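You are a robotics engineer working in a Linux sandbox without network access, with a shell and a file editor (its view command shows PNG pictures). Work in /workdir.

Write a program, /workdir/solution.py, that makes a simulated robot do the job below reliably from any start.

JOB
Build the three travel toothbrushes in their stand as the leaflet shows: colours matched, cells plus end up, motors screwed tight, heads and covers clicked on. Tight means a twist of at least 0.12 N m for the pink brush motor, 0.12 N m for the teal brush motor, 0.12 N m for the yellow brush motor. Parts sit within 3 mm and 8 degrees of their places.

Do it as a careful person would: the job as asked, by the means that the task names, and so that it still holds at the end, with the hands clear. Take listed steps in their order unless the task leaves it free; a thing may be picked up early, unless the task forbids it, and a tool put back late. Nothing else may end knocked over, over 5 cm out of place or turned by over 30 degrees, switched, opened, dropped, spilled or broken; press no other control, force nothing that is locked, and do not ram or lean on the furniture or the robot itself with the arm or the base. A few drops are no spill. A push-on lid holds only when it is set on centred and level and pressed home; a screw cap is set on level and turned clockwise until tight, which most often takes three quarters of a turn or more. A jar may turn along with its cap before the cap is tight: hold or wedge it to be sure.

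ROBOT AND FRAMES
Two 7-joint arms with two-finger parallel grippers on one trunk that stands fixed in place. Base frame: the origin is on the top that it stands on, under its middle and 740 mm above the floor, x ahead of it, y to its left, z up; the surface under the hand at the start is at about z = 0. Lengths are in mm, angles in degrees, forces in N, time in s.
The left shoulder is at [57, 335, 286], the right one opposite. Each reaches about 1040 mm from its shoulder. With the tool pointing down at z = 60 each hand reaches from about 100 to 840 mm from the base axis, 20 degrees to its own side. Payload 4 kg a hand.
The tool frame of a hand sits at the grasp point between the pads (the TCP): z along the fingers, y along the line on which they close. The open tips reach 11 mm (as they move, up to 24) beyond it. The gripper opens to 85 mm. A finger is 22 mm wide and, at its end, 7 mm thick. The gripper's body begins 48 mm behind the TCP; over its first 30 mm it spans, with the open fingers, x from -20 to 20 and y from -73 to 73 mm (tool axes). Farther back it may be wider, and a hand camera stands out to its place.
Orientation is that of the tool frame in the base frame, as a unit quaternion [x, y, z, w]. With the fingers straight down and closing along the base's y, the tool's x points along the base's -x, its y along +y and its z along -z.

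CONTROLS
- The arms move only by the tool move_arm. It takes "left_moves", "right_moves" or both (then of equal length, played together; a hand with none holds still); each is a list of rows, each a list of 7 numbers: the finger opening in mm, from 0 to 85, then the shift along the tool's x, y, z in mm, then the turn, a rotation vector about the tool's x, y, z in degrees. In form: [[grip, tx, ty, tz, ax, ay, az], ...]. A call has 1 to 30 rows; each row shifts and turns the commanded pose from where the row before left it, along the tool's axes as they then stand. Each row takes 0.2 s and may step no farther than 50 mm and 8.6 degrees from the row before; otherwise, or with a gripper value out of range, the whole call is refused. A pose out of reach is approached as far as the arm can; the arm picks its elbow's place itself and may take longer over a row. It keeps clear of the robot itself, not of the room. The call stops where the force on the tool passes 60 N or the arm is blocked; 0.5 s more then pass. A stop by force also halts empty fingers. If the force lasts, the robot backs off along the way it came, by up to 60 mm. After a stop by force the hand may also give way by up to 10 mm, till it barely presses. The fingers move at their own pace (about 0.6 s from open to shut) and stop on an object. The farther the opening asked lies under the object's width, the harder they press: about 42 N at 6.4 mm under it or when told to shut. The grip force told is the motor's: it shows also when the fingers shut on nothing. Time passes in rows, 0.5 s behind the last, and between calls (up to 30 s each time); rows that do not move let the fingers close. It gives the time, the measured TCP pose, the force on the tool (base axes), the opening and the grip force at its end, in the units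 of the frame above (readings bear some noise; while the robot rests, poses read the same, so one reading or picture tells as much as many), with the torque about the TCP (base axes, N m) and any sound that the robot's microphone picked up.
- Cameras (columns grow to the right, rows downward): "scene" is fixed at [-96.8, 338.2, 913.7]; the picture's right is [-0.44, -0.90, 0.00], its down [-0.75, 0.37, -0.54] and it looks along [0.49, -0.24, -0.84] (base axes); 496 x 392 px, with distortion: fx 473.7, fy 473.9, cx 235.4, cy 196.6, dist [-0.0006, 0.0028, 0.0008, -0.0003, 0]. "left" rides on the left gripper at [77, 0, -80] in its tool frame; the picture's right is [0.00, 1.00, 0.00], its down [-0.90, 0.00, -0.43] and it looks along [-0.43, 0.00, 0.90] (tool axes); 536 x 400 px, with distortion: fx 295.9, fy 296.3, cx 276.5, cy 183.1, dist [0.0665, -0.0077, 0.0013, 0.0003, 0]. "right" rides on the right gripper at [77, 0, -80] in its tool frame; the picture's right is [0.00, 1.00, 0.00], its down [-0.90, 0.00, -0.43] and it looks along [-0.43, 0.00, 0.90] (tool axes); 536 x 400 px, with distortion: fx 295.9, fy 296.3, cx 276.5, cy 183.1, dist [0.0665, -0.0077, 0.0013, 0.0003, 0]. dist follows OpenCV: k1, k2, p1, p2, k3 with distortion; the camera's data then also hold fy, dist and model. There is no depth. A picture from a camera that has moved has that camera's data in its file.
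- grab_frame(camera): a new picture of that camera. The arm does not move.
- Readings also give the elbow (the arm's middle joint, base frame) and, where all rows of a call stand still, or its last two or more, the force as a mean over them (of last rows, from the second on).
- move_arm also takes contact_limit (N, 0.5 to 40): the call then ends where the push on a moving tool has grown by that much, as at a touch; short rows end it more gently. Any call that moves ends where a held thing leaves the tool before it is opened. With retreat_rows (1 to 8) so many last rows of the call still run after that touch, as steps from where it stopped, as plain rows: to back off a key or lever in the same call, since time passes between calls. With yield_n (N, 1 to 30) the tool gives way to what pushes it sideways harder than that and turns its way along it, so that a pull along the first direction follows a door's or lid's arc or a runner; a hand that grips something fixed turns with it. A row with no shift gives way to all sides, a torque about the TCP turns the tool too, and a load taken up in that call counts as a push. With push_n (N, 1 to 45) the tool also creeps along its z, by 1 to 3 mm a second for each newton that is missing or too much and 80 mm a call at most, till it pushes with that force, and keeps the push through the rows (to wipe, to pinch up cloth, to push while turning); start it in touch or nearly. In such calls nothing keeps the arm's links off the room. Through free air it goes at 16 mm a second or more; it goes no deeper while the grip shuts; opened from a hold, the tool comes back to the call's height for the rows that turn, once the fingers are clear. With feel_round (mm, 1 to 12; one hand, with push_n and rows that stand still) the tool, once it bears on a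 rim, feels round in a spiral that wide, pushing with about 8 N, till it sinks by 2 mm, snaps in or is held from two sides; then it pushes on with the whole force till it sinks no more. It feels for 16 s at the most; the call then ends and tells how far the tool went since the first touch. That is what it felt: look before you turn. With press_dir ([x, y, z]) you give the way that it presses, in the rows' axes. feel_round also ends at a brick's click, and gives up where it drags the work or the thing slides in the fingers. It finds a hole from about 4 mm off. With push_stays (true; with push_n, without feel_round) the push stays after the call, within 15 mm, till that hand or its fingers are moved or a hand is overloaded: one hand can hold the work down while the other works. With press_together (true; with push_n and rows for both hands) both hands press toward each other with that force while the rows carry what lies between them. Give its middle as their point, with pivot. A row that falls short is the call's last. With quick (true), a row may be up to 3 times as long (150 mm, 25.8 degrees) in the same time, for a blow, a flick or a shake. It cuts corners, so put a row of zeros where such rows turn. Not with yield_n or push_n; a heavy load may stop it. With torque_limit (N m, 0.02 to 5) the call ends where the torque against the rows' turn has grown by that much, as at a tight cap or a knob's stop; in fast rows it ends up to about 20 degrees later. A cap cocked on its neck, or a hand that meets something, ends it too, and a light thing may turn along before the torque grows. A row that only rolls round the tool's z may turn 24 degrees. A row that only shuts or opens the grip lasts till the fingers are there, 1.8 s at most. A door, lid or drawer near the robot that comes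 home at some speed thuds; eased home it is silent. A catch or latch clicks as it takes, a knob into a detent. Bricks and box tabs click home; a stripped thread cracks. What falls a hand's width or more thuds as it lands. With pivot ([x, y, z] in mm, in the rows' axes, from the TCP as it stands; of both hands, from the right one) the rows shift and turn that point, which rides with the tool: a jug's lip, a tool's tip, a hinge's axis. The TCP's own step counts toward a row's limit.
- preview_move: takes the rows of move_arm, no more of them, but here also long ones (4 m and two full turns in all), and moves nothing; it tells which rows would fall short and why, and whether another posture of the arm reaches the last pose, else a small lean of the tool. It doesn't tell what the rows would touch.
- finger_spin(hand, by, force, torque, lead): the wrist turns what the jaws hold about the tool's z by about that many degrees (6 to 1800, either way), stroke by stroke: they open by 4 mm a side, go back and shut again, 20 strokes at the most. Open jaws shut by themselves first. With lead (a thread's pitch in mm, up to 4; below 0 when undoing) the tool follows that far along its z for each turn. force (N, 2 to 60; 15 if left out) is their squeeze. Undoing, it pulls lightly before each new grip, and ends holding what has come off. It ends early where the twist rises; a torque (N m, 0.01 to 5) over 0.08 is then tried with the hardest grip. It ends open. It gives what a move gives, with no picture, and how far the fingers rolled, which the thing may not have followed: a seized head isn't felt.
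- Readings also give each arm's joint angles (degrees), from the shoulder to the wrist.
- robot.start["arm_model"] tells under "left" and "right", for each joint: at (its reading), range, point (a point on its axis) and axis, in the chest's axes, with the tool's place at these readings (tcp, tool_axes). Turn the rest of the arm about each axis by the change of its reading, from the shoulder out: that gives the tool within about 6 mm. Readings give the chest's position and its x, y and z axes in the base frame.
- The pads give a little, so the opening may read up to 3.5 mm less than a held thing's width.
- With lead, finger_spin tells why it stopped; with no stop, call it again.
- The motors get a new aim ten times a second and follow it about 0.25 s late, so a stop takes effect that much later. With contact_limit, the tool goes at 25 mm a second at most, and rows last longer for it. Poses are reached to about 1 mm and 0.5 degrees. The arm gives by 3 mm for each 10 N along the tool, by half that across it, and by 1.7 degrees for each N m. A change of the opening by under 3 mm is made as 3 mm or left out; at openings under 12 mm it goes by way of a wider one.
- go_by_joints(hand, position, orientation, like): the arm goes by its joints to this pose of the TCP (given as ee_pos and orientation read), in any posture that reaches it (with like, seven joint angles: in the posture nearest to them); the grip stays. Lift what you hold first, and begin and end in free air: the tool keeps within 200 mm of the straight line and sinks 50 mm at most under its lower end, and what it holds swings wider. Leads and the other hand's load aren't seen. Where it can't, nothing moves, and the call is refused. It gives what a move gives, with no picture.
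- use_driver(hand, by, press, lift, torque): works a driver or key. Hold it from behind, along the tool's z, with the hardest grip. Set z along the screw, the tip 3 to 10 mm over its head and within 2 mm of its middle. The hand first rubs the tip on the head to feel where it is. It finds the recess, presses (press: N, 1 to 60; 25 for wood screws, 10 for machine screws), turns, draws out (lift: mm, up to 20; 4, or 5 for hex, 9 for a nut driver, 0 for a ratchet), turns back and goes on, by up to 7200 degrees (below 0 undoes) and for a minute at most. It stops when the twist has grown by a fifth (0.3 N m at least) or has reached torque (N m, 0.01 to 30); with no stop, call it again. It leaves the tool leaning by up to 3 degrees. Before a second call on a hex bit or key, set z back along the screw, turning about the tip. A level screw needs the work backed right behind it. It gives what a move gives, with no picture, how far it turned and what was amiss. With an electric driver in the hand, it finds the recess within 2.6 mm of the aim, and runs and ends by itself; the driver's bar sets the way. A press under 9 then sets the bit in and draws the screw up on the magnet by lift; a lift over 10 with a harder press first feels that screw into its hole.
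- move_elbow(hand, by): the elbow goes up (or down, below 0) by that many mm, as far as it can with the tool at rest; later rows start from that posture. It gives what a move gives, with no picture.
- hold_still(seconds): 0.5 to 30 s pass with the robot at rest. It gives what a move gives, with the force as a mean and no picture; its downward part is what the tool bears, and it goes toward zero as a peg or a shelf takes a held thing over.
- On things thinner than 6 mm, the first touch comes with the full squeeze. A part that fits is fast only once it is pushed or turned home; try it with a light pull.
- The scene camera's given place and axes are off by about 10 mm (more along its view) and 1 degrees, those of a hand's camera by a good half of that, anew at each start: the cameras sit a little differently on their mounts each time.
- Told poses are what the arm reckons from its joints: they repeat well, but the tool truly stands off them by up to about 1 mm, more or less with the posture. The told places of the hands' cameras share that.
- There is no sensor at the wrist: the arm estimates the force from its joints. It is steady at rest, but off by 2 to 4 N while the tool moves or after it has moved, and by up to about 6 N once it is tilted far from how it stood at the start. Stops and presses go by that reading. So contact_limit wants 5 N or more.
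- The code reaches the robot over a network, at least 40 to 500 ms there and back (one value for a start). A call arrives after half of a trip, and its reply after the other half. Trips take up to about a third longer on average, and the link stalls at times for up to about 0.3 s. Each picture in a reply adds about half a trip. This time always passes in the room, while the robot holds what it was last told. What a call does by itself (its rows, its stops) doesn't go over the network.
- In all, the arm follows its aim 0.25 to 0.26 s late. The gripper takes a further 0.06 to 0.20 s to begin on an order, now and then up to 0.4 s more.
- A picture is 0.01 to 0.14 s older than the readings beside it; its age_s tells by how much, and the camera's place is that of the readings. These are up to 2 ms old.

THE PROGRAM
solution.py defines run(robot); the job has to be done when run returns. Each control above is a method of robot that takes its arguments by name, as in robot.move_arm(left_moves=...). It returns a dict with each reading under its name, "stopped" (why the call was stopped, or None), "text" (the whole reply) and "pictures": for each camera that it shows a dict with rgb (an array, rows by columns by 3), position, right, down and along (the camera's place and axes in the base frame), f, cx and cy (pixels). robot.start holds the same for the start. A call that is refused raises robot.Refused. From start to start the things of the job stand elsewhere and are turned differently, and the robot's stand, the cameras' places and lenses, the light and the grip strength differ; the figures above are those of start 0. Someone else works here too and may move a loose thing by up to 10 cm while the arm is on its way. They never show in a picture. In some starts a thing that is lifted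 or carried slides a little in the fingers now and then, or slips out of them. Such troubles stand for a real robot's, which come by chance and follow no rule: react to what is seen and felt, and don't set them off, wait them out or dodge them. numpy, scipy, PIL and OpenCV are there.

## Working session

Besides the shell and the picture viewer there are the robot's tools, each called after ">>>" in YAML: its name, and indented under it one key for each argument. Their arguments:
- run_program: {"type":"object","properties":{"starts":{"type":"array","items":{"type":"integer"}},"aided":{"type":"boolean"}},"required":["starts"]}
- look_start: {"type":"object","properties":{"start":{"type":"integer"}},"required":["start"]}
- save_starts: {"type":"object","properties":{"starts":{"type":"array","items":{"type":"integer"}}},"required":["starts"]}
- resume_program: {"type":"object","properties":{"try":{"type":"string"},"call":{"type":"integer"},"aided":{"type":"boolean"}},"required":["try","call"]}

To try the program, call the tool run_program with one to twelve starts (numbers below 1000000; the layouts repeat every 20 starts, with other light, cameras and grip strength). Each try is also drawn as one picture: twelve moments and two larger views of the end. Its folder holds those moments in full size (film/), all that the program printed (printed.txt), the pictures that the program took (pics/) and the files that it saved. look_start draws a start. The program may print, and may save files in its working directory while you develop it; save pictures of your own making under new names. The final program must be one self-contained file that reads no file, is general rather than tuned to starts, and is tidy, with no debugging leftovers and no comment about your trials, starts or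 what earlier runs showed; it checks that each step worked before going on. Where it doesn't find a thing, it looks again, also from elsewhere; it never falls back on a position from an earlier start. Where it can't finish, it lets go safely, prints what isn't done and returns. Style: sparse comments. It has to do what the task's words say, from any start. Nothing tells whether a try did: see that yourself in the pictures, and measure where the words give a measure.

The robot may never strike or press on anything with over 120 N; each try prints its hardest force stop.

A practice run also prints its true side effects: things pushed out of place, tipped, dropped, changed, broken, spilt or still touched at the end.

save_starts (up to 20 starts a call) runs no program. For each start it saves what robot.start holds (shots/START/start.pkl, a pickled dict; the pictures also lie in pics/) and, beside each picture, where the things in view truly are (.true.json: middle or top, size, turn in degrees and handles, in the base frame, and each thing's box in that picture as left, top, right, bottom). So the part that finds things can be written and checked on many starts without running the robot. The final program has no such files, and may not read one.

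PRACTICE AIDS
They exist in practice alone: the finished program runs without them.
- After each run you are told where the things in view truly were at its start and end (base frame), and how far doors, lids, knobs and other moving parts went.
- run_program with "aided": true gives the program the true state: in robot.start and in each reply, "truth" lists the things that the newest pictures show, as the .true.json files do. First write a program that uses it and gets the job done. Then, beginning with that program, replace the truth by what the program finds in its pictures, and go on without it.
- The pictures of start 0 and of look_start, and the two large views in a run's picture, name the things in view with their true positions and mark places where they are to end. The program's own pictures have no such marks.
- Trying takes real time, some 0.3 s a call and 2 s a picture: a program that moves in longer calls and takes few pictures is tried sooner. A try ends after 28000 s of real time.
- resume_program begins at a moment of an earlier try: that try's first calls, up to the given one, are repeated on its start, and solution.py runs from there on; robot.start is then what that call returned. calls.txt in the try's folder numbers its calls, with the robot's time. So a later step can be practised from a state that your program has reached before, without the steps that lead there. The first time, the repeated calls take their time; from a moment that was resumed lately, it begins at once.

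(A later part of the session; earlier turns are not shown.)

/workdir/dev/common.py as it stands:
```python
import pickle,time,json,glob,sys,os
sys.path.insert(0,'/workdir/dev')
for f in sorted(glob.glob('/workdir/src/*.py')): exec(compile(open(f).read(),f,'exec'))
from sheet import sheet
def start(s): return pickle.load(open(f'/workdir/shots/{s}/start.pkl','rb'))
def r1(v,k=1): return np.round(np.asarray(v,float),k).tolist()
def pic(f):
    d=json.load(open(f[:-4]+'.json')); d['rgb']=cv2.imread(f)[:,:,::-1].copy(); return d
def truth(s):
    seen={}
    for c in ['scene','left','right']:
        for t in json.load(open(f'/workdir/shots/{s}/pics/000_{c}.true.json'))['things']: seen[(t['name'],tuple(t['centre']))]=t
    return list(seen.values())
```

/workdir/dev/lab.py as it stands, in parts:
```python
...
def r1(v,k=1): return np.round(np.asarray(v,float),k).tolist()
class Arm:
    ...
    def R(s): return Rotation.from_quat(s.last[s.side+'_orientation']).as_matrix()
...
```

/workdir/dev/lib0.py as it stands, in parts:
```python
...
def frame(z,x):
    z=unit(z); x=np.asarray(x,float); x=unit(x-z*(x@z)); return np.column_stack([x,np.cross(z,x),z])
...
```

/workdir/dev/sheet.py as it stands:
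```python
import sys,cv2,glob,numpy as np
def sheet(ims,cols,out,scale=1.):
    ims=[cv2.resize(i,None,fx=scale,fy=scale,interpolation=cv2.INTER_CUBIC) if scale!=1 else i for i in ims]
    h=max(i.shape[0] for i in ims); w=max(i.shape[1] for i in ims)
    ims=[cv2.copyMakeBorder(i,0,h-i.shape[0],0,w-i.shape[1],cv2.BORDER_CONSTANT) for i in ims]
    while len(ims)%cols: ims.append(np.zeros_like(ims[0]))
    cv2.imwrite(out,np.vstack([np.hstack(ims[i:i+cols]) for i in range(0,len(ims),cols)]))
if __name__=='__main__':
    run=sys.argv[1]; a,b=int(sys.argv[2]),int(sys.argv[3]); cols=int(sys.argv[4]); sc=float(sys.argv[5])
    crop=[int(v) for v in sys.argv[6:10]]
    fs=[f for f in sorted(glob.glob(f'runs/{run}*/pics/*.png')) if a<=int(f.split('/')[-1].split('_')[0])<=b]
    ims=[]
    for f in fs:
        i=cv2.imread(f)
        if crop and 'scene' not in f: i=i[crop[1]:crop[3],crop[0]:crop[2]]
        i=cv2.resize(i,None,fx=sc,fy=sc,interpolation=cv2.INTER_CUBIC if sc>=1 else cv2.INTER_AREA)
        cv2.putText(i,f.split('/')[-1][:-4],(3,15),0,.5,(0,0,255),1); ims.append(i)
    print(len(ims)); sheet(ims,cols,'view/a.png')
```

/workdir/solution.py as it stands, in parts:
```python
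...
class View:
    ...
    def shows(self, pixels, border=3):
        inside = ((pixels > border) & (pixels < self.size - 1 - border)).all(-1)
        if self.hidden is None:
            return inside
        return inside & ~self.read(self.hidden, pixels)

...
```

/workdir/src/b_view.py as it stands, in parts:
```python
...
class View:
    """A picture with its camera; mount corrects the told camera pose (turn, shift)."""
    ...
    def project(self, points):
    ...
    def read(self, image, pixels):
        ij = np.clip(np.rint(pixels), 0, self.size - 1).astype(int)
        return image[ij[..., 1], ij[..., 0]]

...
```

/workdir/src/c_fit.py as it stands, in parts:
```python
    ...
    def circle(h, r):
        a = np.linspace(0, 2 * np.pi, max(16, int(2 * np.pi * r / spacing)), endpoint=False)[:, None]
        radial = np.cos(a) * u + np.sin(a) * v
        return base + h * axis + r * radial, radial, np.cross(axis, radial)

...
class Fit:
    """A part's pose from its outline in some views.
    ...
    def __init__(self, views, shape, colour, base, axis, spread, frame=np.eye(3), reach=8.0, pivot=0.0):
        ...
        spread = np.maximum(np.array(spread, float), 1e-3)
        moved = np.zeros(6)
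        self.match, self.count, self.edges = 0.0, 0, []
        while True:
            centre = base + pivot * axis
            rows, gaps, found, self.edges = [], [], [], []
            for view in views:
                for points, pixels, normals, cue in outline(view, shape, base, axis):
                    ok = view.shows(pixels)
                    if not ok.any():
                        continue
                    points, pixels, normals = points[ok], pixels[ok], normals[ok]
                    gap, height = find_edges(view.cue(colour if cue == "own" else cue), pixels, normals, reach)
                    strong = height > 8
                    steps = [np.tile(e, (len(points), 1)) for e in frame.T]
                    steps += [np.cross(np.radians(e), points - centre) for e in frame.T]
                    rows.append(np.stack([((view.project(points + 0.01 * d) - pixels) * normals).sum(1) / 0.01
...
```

```bash
cd /workdir && cat > /tmp/s.py <<'E'
exec(open('dev/common.py').read())
def tip(w): return np.sqrt(57**2-(w/2-5.5)**2)-32.8
def boxes(w):
    t=tip(w); h=w/2
    return [((-11,11),(h,h+8),(t-20,t)),((-12,12),(h,h+16),(t-38,t-20)),((-14,14),(h+3,h+32),(t-60,t-38)),((-20,20),(h+6,max(66,h+32)),(-50,t-60)),
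      ((-20,20),(0,73),(-80,-48)),((-40,40),(0,45),(-150,-78)),((55,100),(0,25),(-115,-66)),((0,90),(0,46),(-165,-142))]
def drawb(im,v,p,R,w,sc):
    for b in boxes(w):
      for s in (1,-1):
        c=np.array(list(itertools.product(*b)),float)*[1,s,1]; X=p+c@R.T
        if ((X-v.eye)@v.R[:,2]).min()<15: continue
        u=(v.project(X)+.5)*sc
        for i in range(8):
            for k in (1,2,4):
                if not i&k: cv2.line(im,tuple(u[i].astype(int)),tuple(u[i|k].astype(int)),(0,0,255),1)
m=np.load('dev/m0.npy'); ims=[]
S=pickle.load(open('runs/004_start0/shots.pkl','rb'))
st=start(0); v=View(st['pictures']['left'],m); im=cv2.resize(cv2.convertScaleAbs((255*(v.rgb[:,:,::-1]/255.)**.45)),None,fx=1.8,fy=1.8)
drawb(im,v,np.array(st['left_ee_pos']),Rotation.from_quat(st['left_orientation']).as_matrix(),85,1.8); ims.append(im)
for s,side in ((0,'left'),(2,'right'),(15,'right')):
    st=start(s); v=View(st['pictures']['scene']); p=np.array(st[side+'_ee_pos']); im=cv2.resize((255*(v.rgb[:,:,::-1]/255.)**.5).astype(np.uint8),None,fx=5,fy=5,interpolation=cv2.INTER_CUBIC)
    drawb(im,v,p,Rotation.from_quat(st[side+'_orientation']).as_matrix(),85,5); u=(v.project(p+[0,0,70])*5).astype(int); ims.append(im[max(0,u[1]-360):u[1]+360,max(0,u[0]-480):u[0]+480])
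sheet(ims,2,'view/a.png')
E
python3 /tmp/s.py
```

```text
(no output)
```

View /workdir/view/a.png

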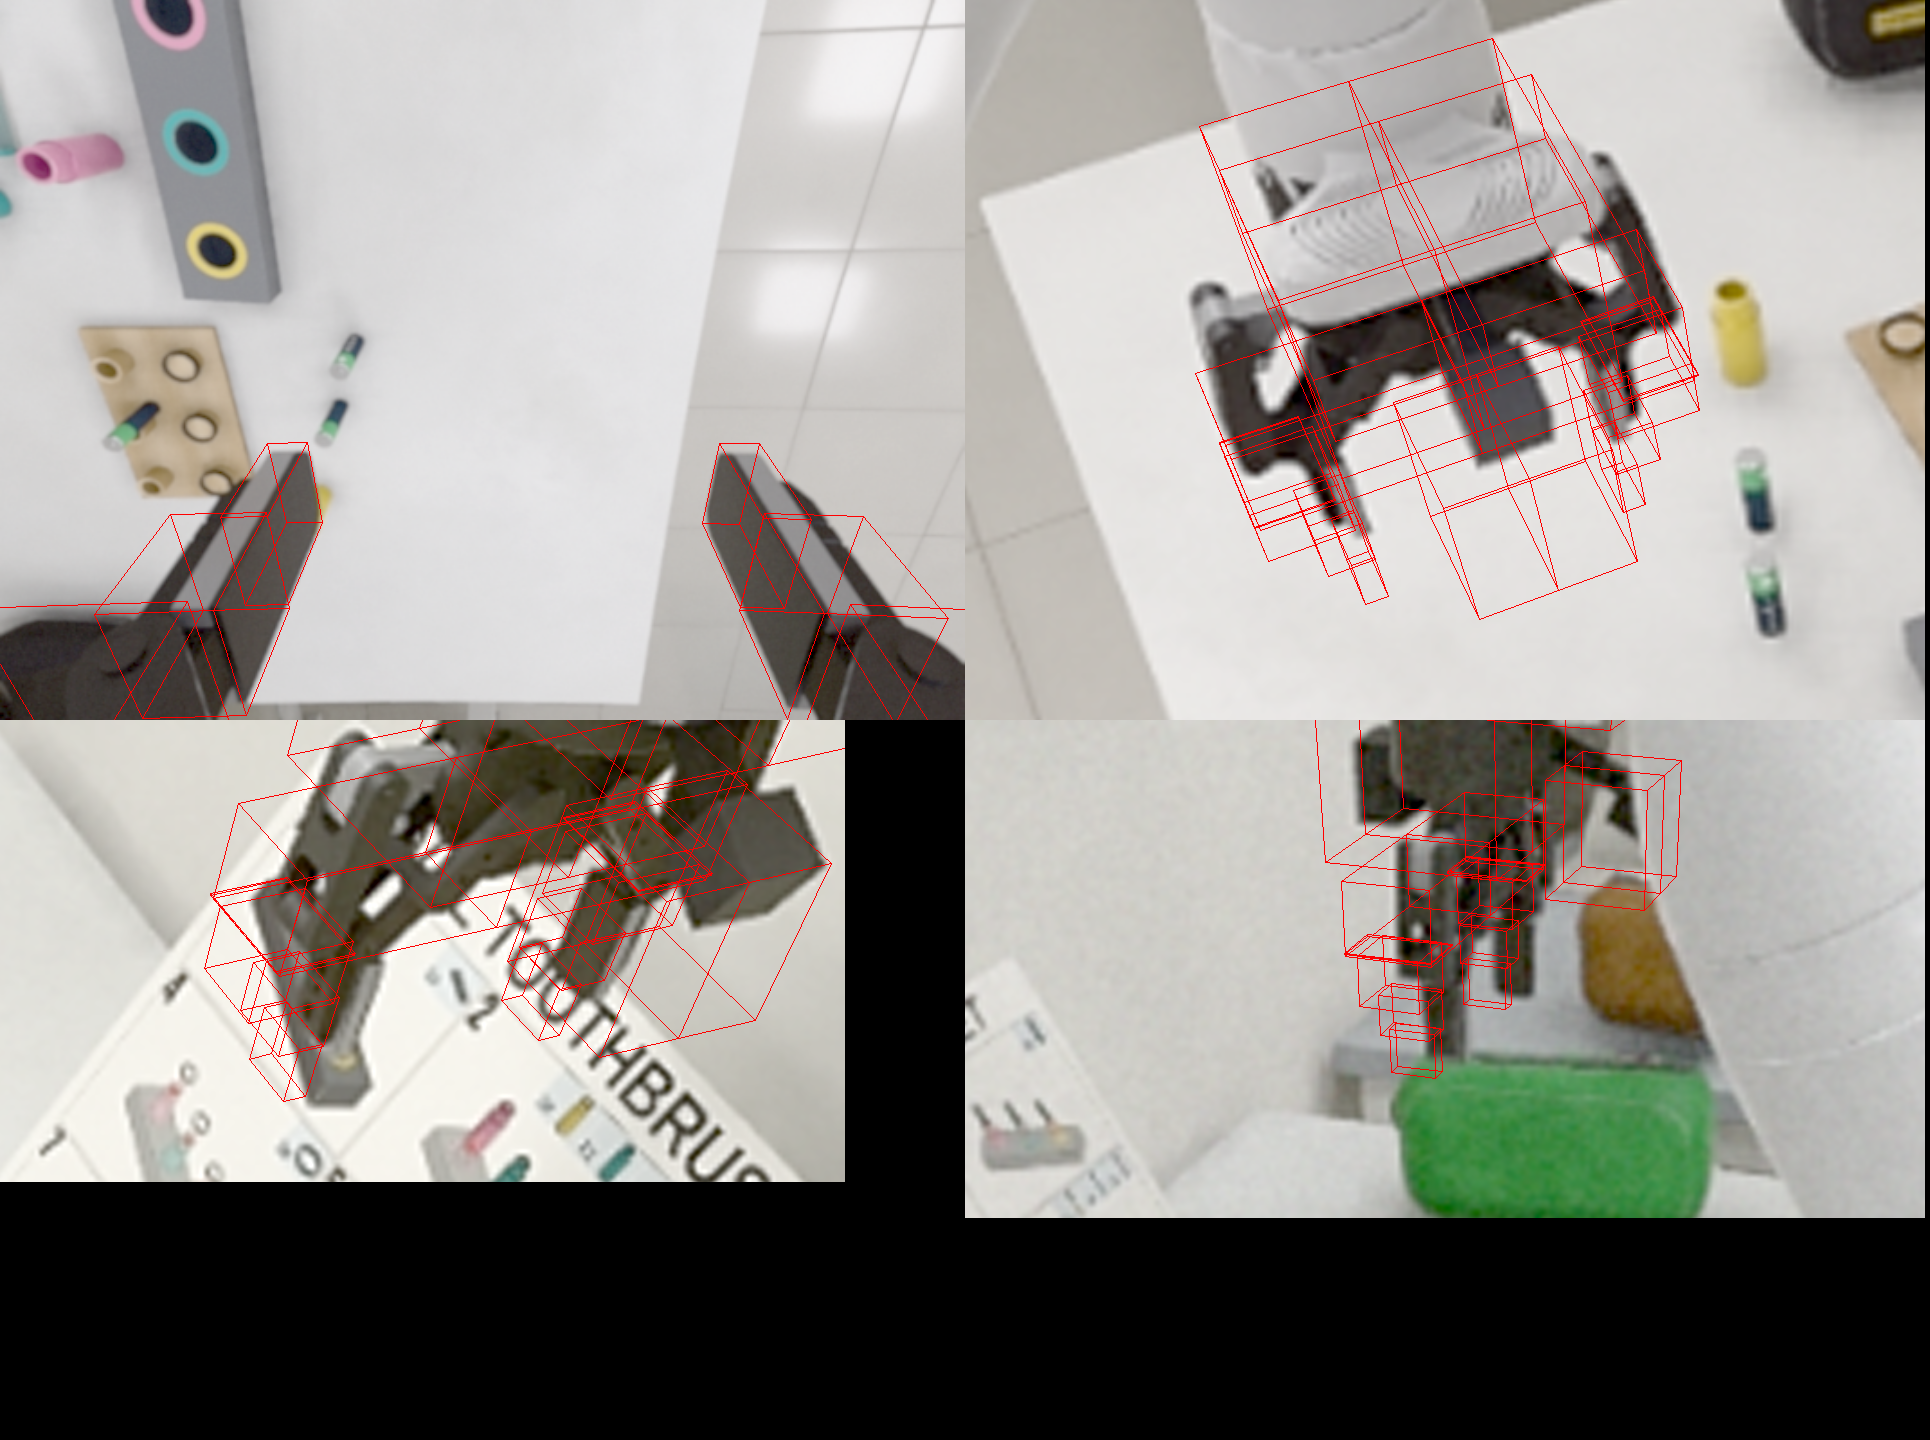

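```bash
cd /workdir && cp -r src src_old && cat > src/a_geom.py <<'E'
"""Builds the three travel toothbrushes in their stand, step by step as the leaflet shows.

Lengths are in mm. A pose is a point and a rotation matrix in the base frame.
"""
import itertools

import cv2
import numpy as np
from scipy.ndimage import map_coordinates
from scipy.optimize import least_squares
from scipy.spatial.transform import Rotation

UP = np.array([0.0, 0.0, 1.0])
COLOURS = ("pink", "teal", "yellow")


class Trouble(Exception):
    """A step that did not work out."""


def norm(v):
    return np.linalg.norm(v, axis=-1)


def unit(v):
    v = np.asarray(v, float)
    return v / (np.linalg.norm(v, axis=-1, keepdims=True) + 1e-12)


def at(p, z):
    return np.array([p[0], p[1], z], float)


def ramp(x, zero, one):
    return np.clip((x - zero) / (one - zero), 0, 1)


def lattice(*axes):
    return np.stack(np.meshgrid(*axes, indexing="ij"), -1).reshape(-1, len(axes)).astype(float)


def heading(degrees):
    a = np.radians(degrees)
    return np.stack([np.cos(a), np.sin(a), 0 * a], -1)


def bearing(v):
    return float(np.degrees(np.arctan2(v[1], v[0])))


def turn(axis, degrees):
    return Rotation.from_rotvec(unit(axis) * degrees, degrees=True).as_matrix()


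def angle(a, b):
    return float(np.degrees(np.arccos(np.clip(unit(a) @ unit(b), -1, 1))))


def across(axis):
    """Two unit vectors square to the axis and to each other."""
    u = unit(np.cross(UP if abs(axis[2]) < 0.9 else [0.0, 1.0, 0.0], axis))
    return u, np.cross(axis, u)


def hand_frame(yaw, lean=0.0):
    """Fingers down with the camera facing along yaw; a lean tips the fingers that way too."""
    ahead = heading(yaw)
    side = np.cross(UP, ahead)
    return turn(side, -lean) @ np.column_stack([-ahead, side, -UP])


def balls(points, radius):
    points = np.reshape(points, (-1, 3))
    return np.column_stack([points, np.broadcast_to(radius, len(points))])


def rod(a, b, radius):
    return balls(np.linspace(a, b, 2 + int(norm(np.subtract(b, a)) / (0.6 * radius))), radius)
E
cat > src/b_view.py <<'E'


# ---------------------------------------------------------------- pictures

# Mixes of red, green and blue in which a colour's edges stand out.
CUES = {
    "pink": (1.0, -1.0, 0.0),
    "teal": (-1.0, 0.5, 0.5),
    "yellow": (0.4, 0.6, -1.0),
    "green": (-0.5, 1.0, -0.5),
    "dark": (-0.33, -0.33, -0.33),
}
# Hue, its tolerance, and the saturation of the solid colour.
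TINTS = {
    "pink": (339, 24, 0.40),
    "teal": (177, 24, 0.55),
    "yellow": (50, 9, 0.65),
    "green": (130, 24, 0.42),
    "wood": (33, 10, 0.27),
}


class View:
    """A picture with its camera; mount corrects the told camera pose (turn, shift)."""

    def __init__(self, pic, mount=np.zeros(6)):
        self.pic = pic
        self.rgb = pic["rgb"].astype(np.float32)
        self.size = np.array(self.rgb.shape[1::-1])
        u, _, vt = np.linalg.svd(np.column_stack([pic["right"], pic["down"], pic["along"]]))
        self.told = u @ vt
        self.focal = np.array([pic["f"], pic.get("fy", pic["f"])])
        self.centre = np.array([pic["cx"], pic["cy"]])
        self.dist = np.asarray(pic.get("dist", np.zeros(5)), float)
        self.depth = np.full(self.rgb.shape[:2], 1e4, np.float32)
        self.remount(mount)
        sample = self.rgb[::4, ::4].reshape(-1, 3)
        top = sample.max(1)
        grey = sample[(top - sample.min(1) < 0.25 * top) & (top > 70) & (top < 250)]
        cast = np.median(grey / grey.mean(1, keepdims=True), 0) if len(grey) > 50 else np.ones(3)
        white = cast * max(np.percentile(sample.mean(1), 80), 120)
        self.hsv = cv2.split(cv2.cvtColor((self.rgb / white).astype(np.float32), cv2.COLOR_RGB2HSV))
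        self.maps = {}

    def remount(self, mount):
        self.R = self.told @ Rotation.from_rotvec(mount[:3], degrees=True).as_matrix()
        self.eye = np.asarray(self.pic["position"], float) + self.told @ mount[3:]
        return self

    def project(self, points):
        c = (np.asarray(points, float) - self.eye) @ self.R
        depth = np.maximum(c[..., 2], 1.0)
        x, y = c[..., 0] / depth, c[..., 1] / depth
        k1, k2, p1, p2, k3 = self.dist
        r2 = np.minimum(x * x + y * y, 2.0)
        f = 1 + r2 * (k1 + r2 * (k2 + r2 * k3))
        d = np.stack([x * f + 2 * p1 * x * y + p2 * (r2 + 2 * np.minimum(x * x, 2.0)),
                      y * f + p1 * (r2 + 2 * np.minimum(y * y, 2.0)) + 2 * p2 * x * y], -1)
        return d * self.focal + self.centre

    def rays(self, pixels):
        pixels = np.asarray(pixels, float)
        flat = ((pixels - self.centre) / self.focal).reshape(-1, 1, 2)
        xy = cv2.undistortPoints(flat, np.eye(3), self.dist).reshape(pixels.shape)
        return unit(np.concatenate([xy, np.ones_like(xy[..., :1])], -1) @ self.R.T)

    def read(self, image, pixels):
        ij = np.clip(np.rint(pixels), 0, self.size - 1).astype(int)
        return image[ij[..., 1], ij[..., 0]]

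    def sees(self, points, pixels):
        inside = ((pixels > 3) & (pixels < self.size - 4)).all(-1)
        return inside & (norm(points - self.eye) < self.read(self.depth, pixels))

    def block(self, spheres, hulls=(), margin=3):
        """Notes what stands in the way: spheres in the room, and convex bodies right at the camera."""
        self.depth[:] = 1e4
        ahead = (spheres[:, :3] - self.eye) @ self.R[:, 2]
        spheres, ahead = spheres[ahead > spheres[:, 3] + 5], ahead[ahead > spheres[:, 3] + 5]
        far, pixels = norm(spheres[:, :3] - self.eye), self.project(spheres[:, :3])
        size = self.focal[0] * spheres[:, 3] * np.sqrt(far / ahead) / ahead + 2
        for k in np.argsort(-far):
            if (abs(pixels[k] - self.size / 2) < self.size / 2 + size[k]).all():
                cv2.circle(self.depth, tuple(pixels[k].astype(int)), int(size[k]), far[k] - spheres[k, 3], -1)
        for corners in hulls:
            edge = cv2.convexHull(self.project(corners).astype(np.int32))
            cv2.fillConvexPoly(self.depth, edge, 0)
            cv2.polylines(self.depth, [edge], True, 0, 2 * margin)
        return self

    def cue(self, name):
        if ("cue", name) not in self.maps:
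            self.maps["cue", name] = self.rgb @ np.float32(CUES[name])
        return self.maps["cue", name]

    def tint(self, name):
        """How much each pixel has of a colour, from 0 to 1."""
        if name not in self.maps:
            h, s, v = self.hsv
            if name == "dark":
                self.maps[name] = ramp(v, 0.6, 0.25)
            elif name == "black":
                self.maps[name] = ramp(v, 0.36, 0.28)
            else:
                hue, tolerance, solid = TINTS[name]
                off = abs((h - hue + 180) % 360 - 180) / tolerance
                self.maps[name] = ramp(off, 1.3, 0.7) * ramp(s, 0.06, solid) * ramp(v, 0.08, 0.16)
        return self.maps[name]


def agreed(views, names, points, share=0.5):
    """How much of these colours points in the room have, in the share of the views that show the least."""
    keys = np.rint(points.reshape(-1, 3) / 1.5).astype(np.int64) @ [1, 4096, 4096 ** 2]
    _, first, back = np.unique(keys, return_index=True, return_inverse=True)
    spots = points.reshape(-1, 3)[first]
    values = np.full((len(views), len(spots)), np.inf, np.float32)
    for row, view in zip(values, views):
        pixels = view.project(spots)
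        seen = view.sees(spots, pixels)
        row[seen] = np.max([view.read(view.tint(name), pixels[seen]) for name in names.split()], 0)
    count = np.isfinite(values).sum(0)
    used = np.arange(len(views))[:, None] < np.ceil(share * count)
    mean = np.where(used, np.sort(values, 0), 0).sum(0) / np.maximum(used.sum(0), 1)
    return (mean * (count >= min(2, len(views))))[back].reshape(points.shape[:-1])
E
sed -i 's/ok = view.shows(pixels)/ok = view.sees(points, pixels)/' src/c_fit.py
cat > src/e_body.py <<'E'


# ---------------------------------------------------------------- clearances

def tip_reach(width):
    """How far the fingertips stand beyond the TCP."""
    return np.sqrt(57.0 ** 2 - (width / 2 - 5.5) ** 2) - 32.8


def hand_boxes(width):
    """The half of the hand on the tool's +y side, as boxes: low and high x, y and z."""
    tip, y = tip_reach(width), width / 2
    return np.array([
        [(-11, 11), (y, y + 8), (tip - 20, tip)],
        [(-12, 12), (y, y + 15), (tip - 38, tip - 20)],
        [(-14, 14), (y + 3, y + 32), (tip - 60, tip - 38)],
        [(-20, 20), (y + 6, max(66, y + 32)), (-52, tip - 60)],
        [(-20, 20), (0, 73), (-105, -48)],
        [(-40, 40), (0, 45), (-160, -78)],
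        [(60, 102), (0, 15), (-112, -72)],
        [(30, 90), (0, 8), (-145, -100)],
        [(0, 90), (0, 46), (-170, -140)],
    ], float)


def box_corners(boxes):
    """The corners of the boxes and of their mirror images."""
    corners = np.array([lattice(*box) for box in boxes])
    return np.concatenate([corners, corners * [1, -1, 1]])
E
cat > dev/data.py <<'E'
exec(open('/workdir/dev/common.py').read())
def survey(s,run='020'):
    S=pickle.load(open(glob.glob(f'/workdir/runs/{run}_start{s}/shots.pkl')[0],'rb')); V=[]
    T={}
    for p in S:
        v=View(p); v.side=p['side']; r=p['read']; v.p=np.array(r[v.side+'_ee_pos']); v.Rt=Rotation.from_quat(r[v.side+'_orientation']).as_matrix()
        v.hulls=v.p+box_corners(hand_boxes(85)[:3])@v.Rt.T
        v.block(np.zeros((0,4)),v.hulls,15); V.append(v)
        for t in p['truth']: T[(t['name'],tuple(t['centre']))]=t
    return V,list(T.values())
E
cat > /tmp/s.py <<'E'
exec(open('dev/data.py').read())
V,T=survey(5); ims=[]
for k in (3,5,10,13):
    v=V[k]; ims.append(v.rgb[:,:,::-1].astype(np.uint8))
    ims.append((np.dstack([v.tint('teal'),v.tint('yellow'),v.tint('pink')])*255*(v.depth>0)[...,None]+40*(v.depth==0)[...,None]).astype(np.uint8))
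    ims.append((np.dstack([v.tint('dark'),v.tint('green'),v.tint('wood')])*255).astype(np.uint8))
sheet(ims,3,'view/a.png',1.15)
E
python3 /tmp/s.py
```

```text
(no output)
```

View /workdir/view/a.png

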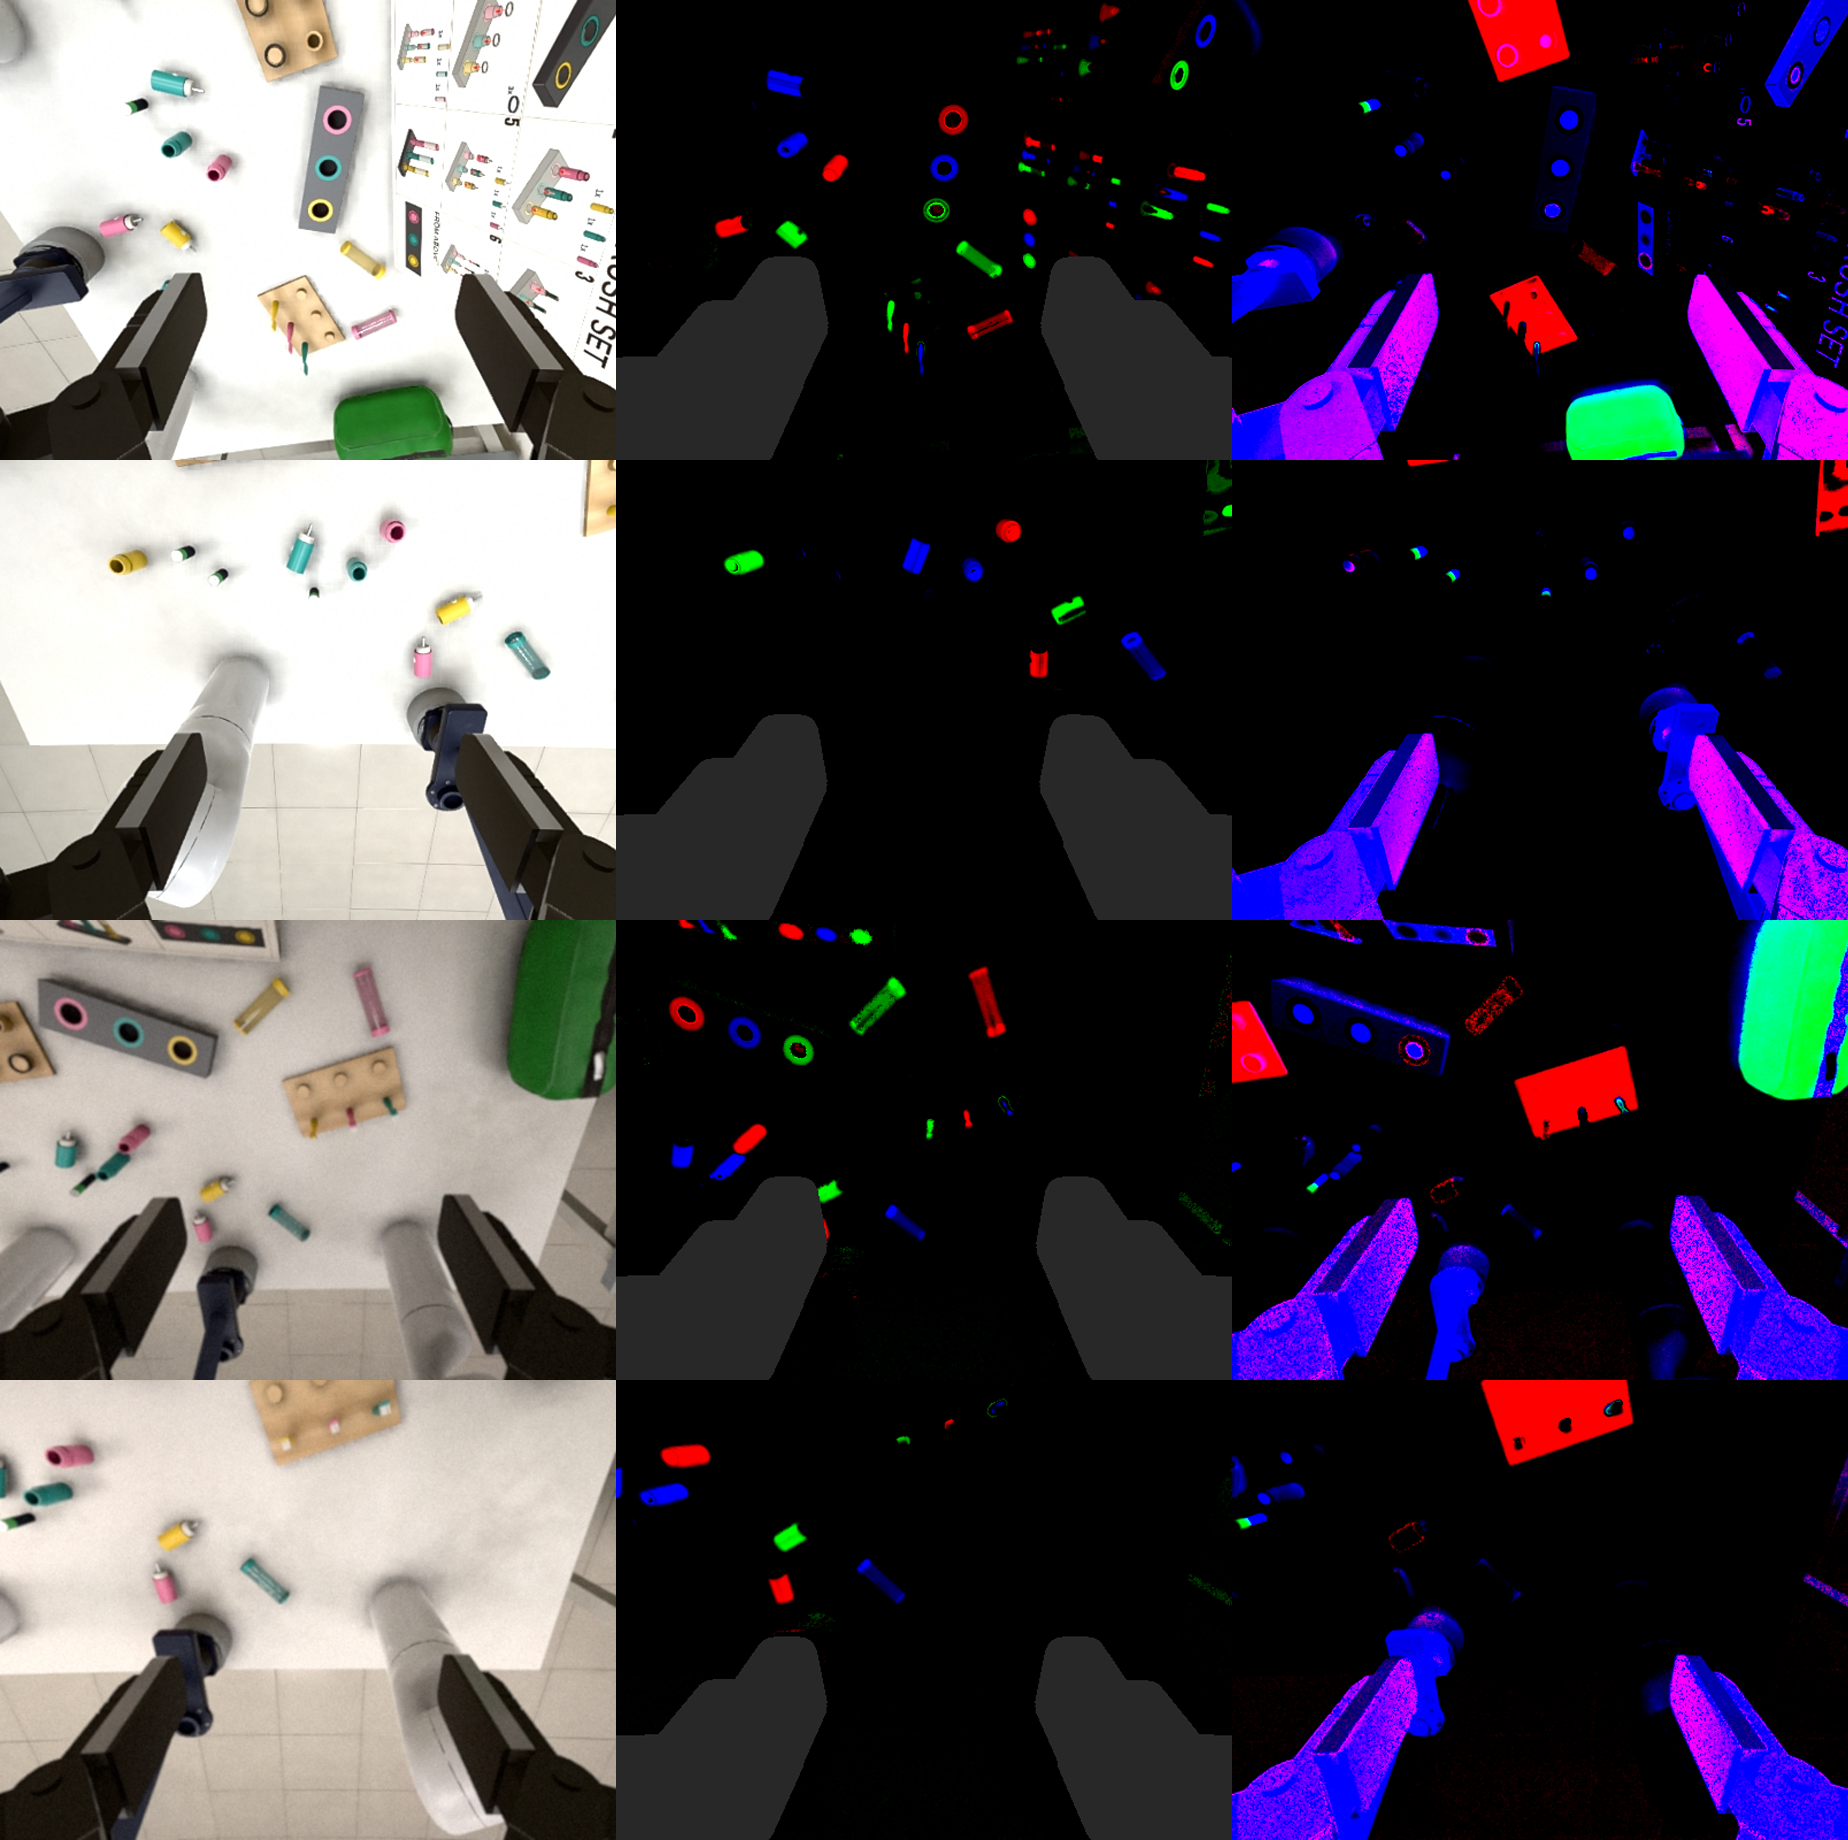

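```bash
cd /workdir && python3 - <<'E'
s=open('src/b_view.py').read()
a=s.index('# Hue, its tol'); b=s.index('class View')
s=s[:a]+'''# The hues at which a colour begins, is full, begins to fade and ends; and its saturation when solid.
TINTS = {
    "pink": ((305, 320, 360, 374), 0.40),
    "teal": ((120, 150, 195, 210), 0.55),
    "yellow": ((39, 44, 62, 70), 0.65),
    "green": ((95, 110, 148, 160), 0.42),
    "wood": ((16, 24, 44, 52), 0.27),
}


'''+s[b:]
s=s.replace('''                hue, tolerance, solid = TINTS[name]
                off = abs((h - hue + 180) % 360 - 180) / tolerance
                self.maps[name] = ramp(off, 1.3, 0.7) * ramp(s, 0.06, solid) * ramp(v, 0.08, 0.16)
''','''                hues, solid = TINTS[name]
                right = np.interp(h, hues, (0, 1, 1, 0), period=360).astype(np.float32)
                self.maps[name] = right * ramp(s, 0.06, solid) * ramp(v, 0.08, 0.16)
''')
open('src/b_view.py','w').write(s)
E
cat > src/f_find.py <<'E'


# ---------------------------------------------------------------- finding the stand and the furniture

DECK = 24.0
PITCH = 70.0


class Stand:
    """Where the stand is: the middle of its top, its heading, and its sockets' colours along that."""

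    def __init__(self, middle, yaw, order):
        self.middle, self.yaw, self.order = np.array(middle, float), yaw, order

    def socket(self, colour):
        return self.middle + (self.order.index(colour) - 1) * PITCH * heading(self.yaw)

    def spheres(self):
        local = lattice(np.linspace(-104, 104, 36), np.linspace(-26, 26, 9), [-4])
        return balls(self.middle + local @ turn(UP, self.yaw).T, 4.5)


def find_stand(views, near, span):
    """The best row of three coloured rings at the height of the stand's top, and its score."""
    axis = np.arange(-span, span + 1, 2.0)
    grid = lattice(near[0] + axis, near[1] + axis, [DECK])
    r = norm(lattice(*[np.arange(-26, 27, 2)] * 2)).reshape(27, 27)
    ring, rim = (r > 14) & (r < 19), (r > 22) & (r < 26)
    maps = {c: cv2.filter2D(agreed(views, c, grid).reshape(len(axis), -1), -1, ring / ring.sum() - rim / rim.sum())
            for c in COLOURS}
    yaws = np.arange(0, 180, 1.5)
    best = (-1.0, None)
    for order in itertools.permutations(COLOURS):
        cells = np.argsort(-maps[order[1]].ravel())[:150]
        ij = np.stack(np.divmod(cells, len(axis)))[:, :, None]
        step = heading(yaws).T[:2, None] * PITCH / 2
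        each = np.array([map_coordinates(maps[c], ij + k * step, order=1) for k, c in zip((-1, 0, 1), order)])
        score = (each.min(0) + each.mean(0)) / 2
        i, j = np.unravel_index(score.argmax(), score.shape)
        if score[i, j] > best[0]:
            best = (score[i, j], Stand(grid[cells[i]], yaws[j], order))
    return best


def calibrate(views, stand, mount):
    """How a hand's camera truly sits, from its views of the stand; also the stand and the misfit in pixels."""
    seen = []
    for view in views:
        score, here = find_stand([view.remount(mount)], stand.middle, 120)
        for colour in stand.order:
            guess = (here if score > 0.3 and norm(here.middle - stand.middle) < 25 else stand).socket(colour)
            fit = Fit([view], "socket", colour, guess, UP, (4, 4, 0.04 * norm(view.eye - guess), 0, 0, 0), reach=5)
            if fit.match > 0.7 and fit.count > 100:
                seen += [(view, colour, points - fit.base, pixels, normals) for _, points, pixels, normals in fit.edges]
    if len({id(s[0]) for s in seen}) < 2:
        return mount, stand, np.inf

    def misfit(x):
        now = Stand(x[6:9], x[9], stand.order)
        gaps = [((view.remount(x[:6]).project(now.socket(colour) + offsets) - pixels) * normals).sum(1)
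                for view, colour, offsets, pixels, normals in seen]
        return np.concatenate(gaps + [x[:3] / 0.8, x[3:6] / 5, [(x[8] - DECK) * 2]])

    x = np.r_[mount, stand.middle, stand.yaw]
    for scale in (2.0, 0.3):
        x = least_squares(misfit, x, loss="soft_l1", f_scale=scale).x
    return x[:6], Stand(x[6:9], x[9], stand.order), float(np.percentile(abs(misfit(x)), 85))


def matched_points(views):
    """Points in the room, from features that two views share."""
    sift, features, found = cv2.SIFT_create(contrastThreshold=0.02), [], [np.zeros((0, 3))]
    for view in views:
        grey = np.uint8(255 * np.clip(view.hsv[2] / 1.1, 0, 1))
        keys, words = sift.detectAndCompute(grey, np.uint8(view.depth > 0))
        if len(keys) > 1:
            features.append((view.eye, view.rays([k.pt for k in keys]), unit(np.sqrt(words))))
    for (eye_a, rays_a, words_a), (eye_b, rays_b, words_b) in itertools.combinations(features, 2):
        base = eye_b - eye_a
        likeness = words_a @ words_b.T
        likeness[abs(unit(np.cross(base, rays_a)) @ rays_b.T) > 0.012] = 0
        first, second = np.argsort(-likeness, 1)[:, :2].T
        rows = np.arange(len(first))
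        best, other = likeness[rows, first], likeness[rows, second]
        a, b = rays_a, rays_b[first]
        cos = (a * b).sum(1)
        far_a = (a @ base - cos * (b @ base)) / (1 - cos ** 2 + 1e-9)
        far_b = cos * far_a - b @ base
        good = (best > 0.9) & (1 - best < 0.6 * (1 - other)) & (cos < 0.985) & (np.minimum(far_a, far_b) > 100)
        found.append((eye_a + far_a[:, None] * a + eye_b + far_b[:, None] * b)[good] / 2)
    return np.vstack(found)
E
cat > /tmp/s.py <<'E'
exec(open('dev/data.py').read())
ims=[]
for s in (0,1,5,7):
    V,T=survey(s); t=time.time()
    sc,st=max((find_stand([v],(350,0),400) for v in V[2:4]+V[9:11]),key=lambda b:b[0])
    print(s,round(sc,2),st.middle,st.yaw,st.order,round(time.time()-t,1),T[0]['centre'],T[0]['yaw'])
    for side in ('left','right'):
        t=time.time(); vs=[v for v in V if v.side==side]
        m,s2,e=calibrate(vs,st,np.zeros(6)); [v.remount(m) for v in vs]
        print('  ',side,r1(m,2),r1(s2.middle,2),round(s2.yaw,2),round(e,2),round(time.time()-t,1))
    t=time.time(); P=matched_points(V); print('   pts',len(P),round(time.time()-t,1))
    pickle.dump((P,[(v.eye,v.R) for v in V]),open(f'/tmp/P{s}.pkl','wb'))
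    im=np.full((700,1400,3),255,np.uint8)
    for p in P:
        if -30<p[2]<500:
            c=cv2.applyColorMap(np.uint8([[np.clip(p[2]/350*255,0,255)]]),cv2.COLORMAP_JET)[0,0].tolist()
            cv2.circle(im,(int(350-p[1]/2),int(550-p[0]/2)),2,c,-1)
            cv2.circle(im,(int(1050-(p[1] if s!=5 else p[0]-400)/2),int(550-p[2]/2)),2,c,-1)
    ims.append(im)
sheet(ims,2,'view/a.png',.7)
E
python3 /tmp/s.py
```

```text
0 0.85 [446.  76.  24.] 177.0 ('yellow', 'teal', 'pink') 0.7 [438.0, 73.0, 12.0] -4.0
   left [-0.53, -0.23, 0.14, -5.39, -3.0, 0.75] [438.54, 74.19, 24.11] 176.55 0.72 0.5
   right [-0.1, -0.48, 0.25, -4.38, -0.53, 1.0] [437.2, 71.67, 24.07] 176.18 0.78 0.5
   pts 3513 1.3
1 0.84 [468.  66.  24.] 94.5 ('yellow', 'teal', 'pink') 0.6 [462.0, 67.0, 12.0] -85.0
   left [0.33, 0.11, 0.15, 7.26, -0.04, -8.17] [463.1, 66.57, 24.17] 95.37 0.55 0.7
   right [0.17, 0.63, -0.32, -4.76, 5.64, -0.74] [462.48, 66.2, 24.06] 95.38 0.58 0.5
   pts 4143 0.9
5 0.61 [446.  82.  24.] 70.5 ('yellow', 'teal', 'pink') 0.6 [447.0, 81.0, 12.0] -109.0
   left [-0.49, 0.06, -0.09, -3.68, 3.0, -1.09] [446.37, 81.97, 25.35] 70.68 0.57 0.6
   right [0.0, 0.0, 0.0, 0.0, 0.0, 0.0] [446.0, 82.0, 24.0] 70.5 inf 0.3
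   pts 3177 1.0
7 0.81 [418.  12.  24.] 4.5 ('yellow', 'teal', 'pink') 0.5 [412.0, 9.0, 12.0] -175.0
   left [-0.21, 0.43, 0.53, -0.76, 0.91, 7.1] [413.3, 8.76, 24.06] 4.55 0.69 0.5
   right [0.81, -0.88, -0.34, -0.08, -0.95, 17.34] [412.32, 6.94, 24.02] -3.15 1.0 0.4
   pts 1373 0.8
```

View /workdir/view/a.png

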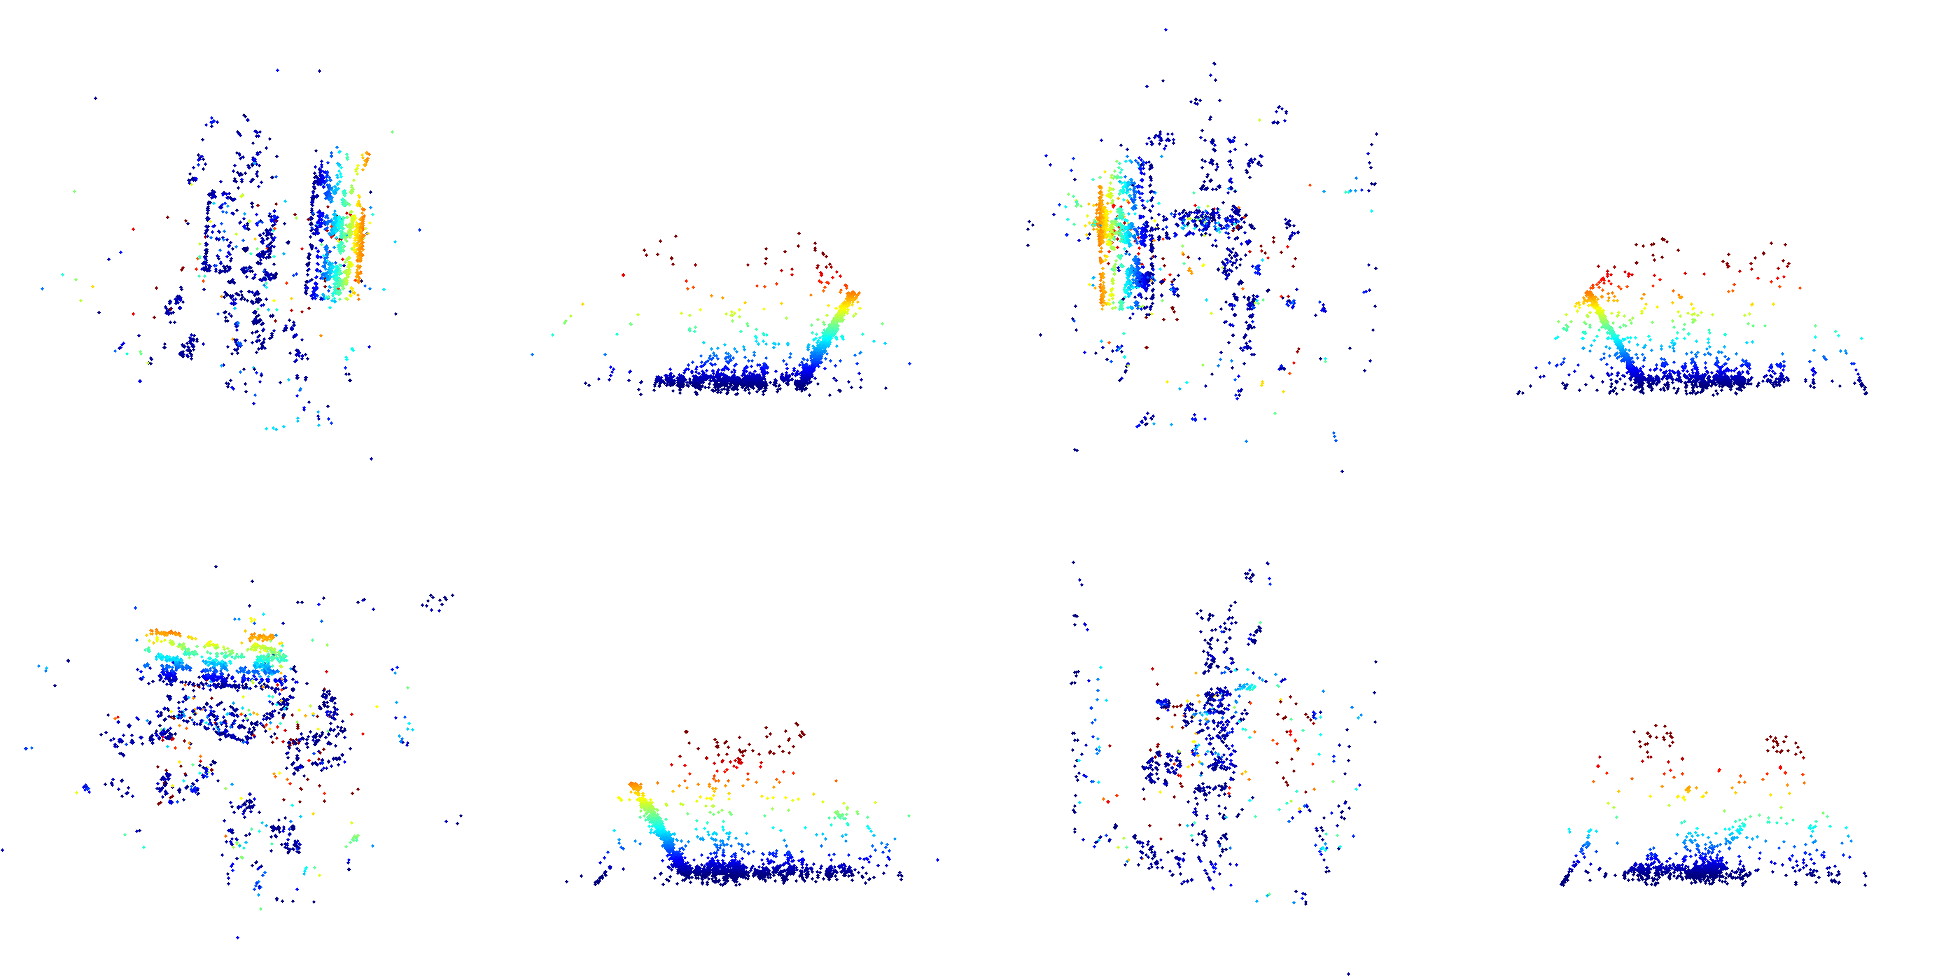

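```bash
cd /workdir && cat > /tmp/s.py <<'E'
exec(open('dev/common.py').read())
S=pickle.load(open(f'runs/020_start7/shots.pkl','rb'))
ims=[S[k]['rgb'][:,:,::-1].copy() for k in (2,3,4,8,9,10,11,12,13,14,15)]+[start(7)['pictures']['scene']['rgb'][:,:,::-1].copy()]
sheet(ims,4,f'view/a.png',0.9)
for t in truth(7): print(t['name'],t['centre'],t['yaw'],t['tilt'])
E
python3 /tmp/s.py
```

```text
stone toothbrush stand [412.0, 9.0, 12.0] -175.0 0
pink brush handle [347.0, 85.0, 29.0] 172.0 0
battery cell [845.0, -69.0, 25.0] -177.0 0
black seal ring [726.0, 49.0, 18.0] 179.0 36
teal brush handle [486.0, 181.0, 29.0] 57.0 0
battery cell [675.0, -83.0, 7.0] -104.0 90
black seal ring [666.0, 42.0, 19.0] -176.0 4
black seal ring [608.0, 38.0, 19.0] -175.0 4
pink brush motor [288.0, 213.0, 13.0] -179.0 90
pink brush head [162.0, 58.0, 42.0] -178.0 0
pink brush cover [9.0, 119.0, 13.0] -163.0 90
teal brush motor [464.0, 103.0, 13.0] -1.0 90
teal brush head [104.0, 56.0, 42.0] -178.0 0
yellow brush motor [307.0, 149.0, 13.0] -165.0 90
yellow brush head [220.0, 60.0, 42.0] -178.0 0
yellow brush cover [60.0, 216.0, 13.0] -147.0 90
```

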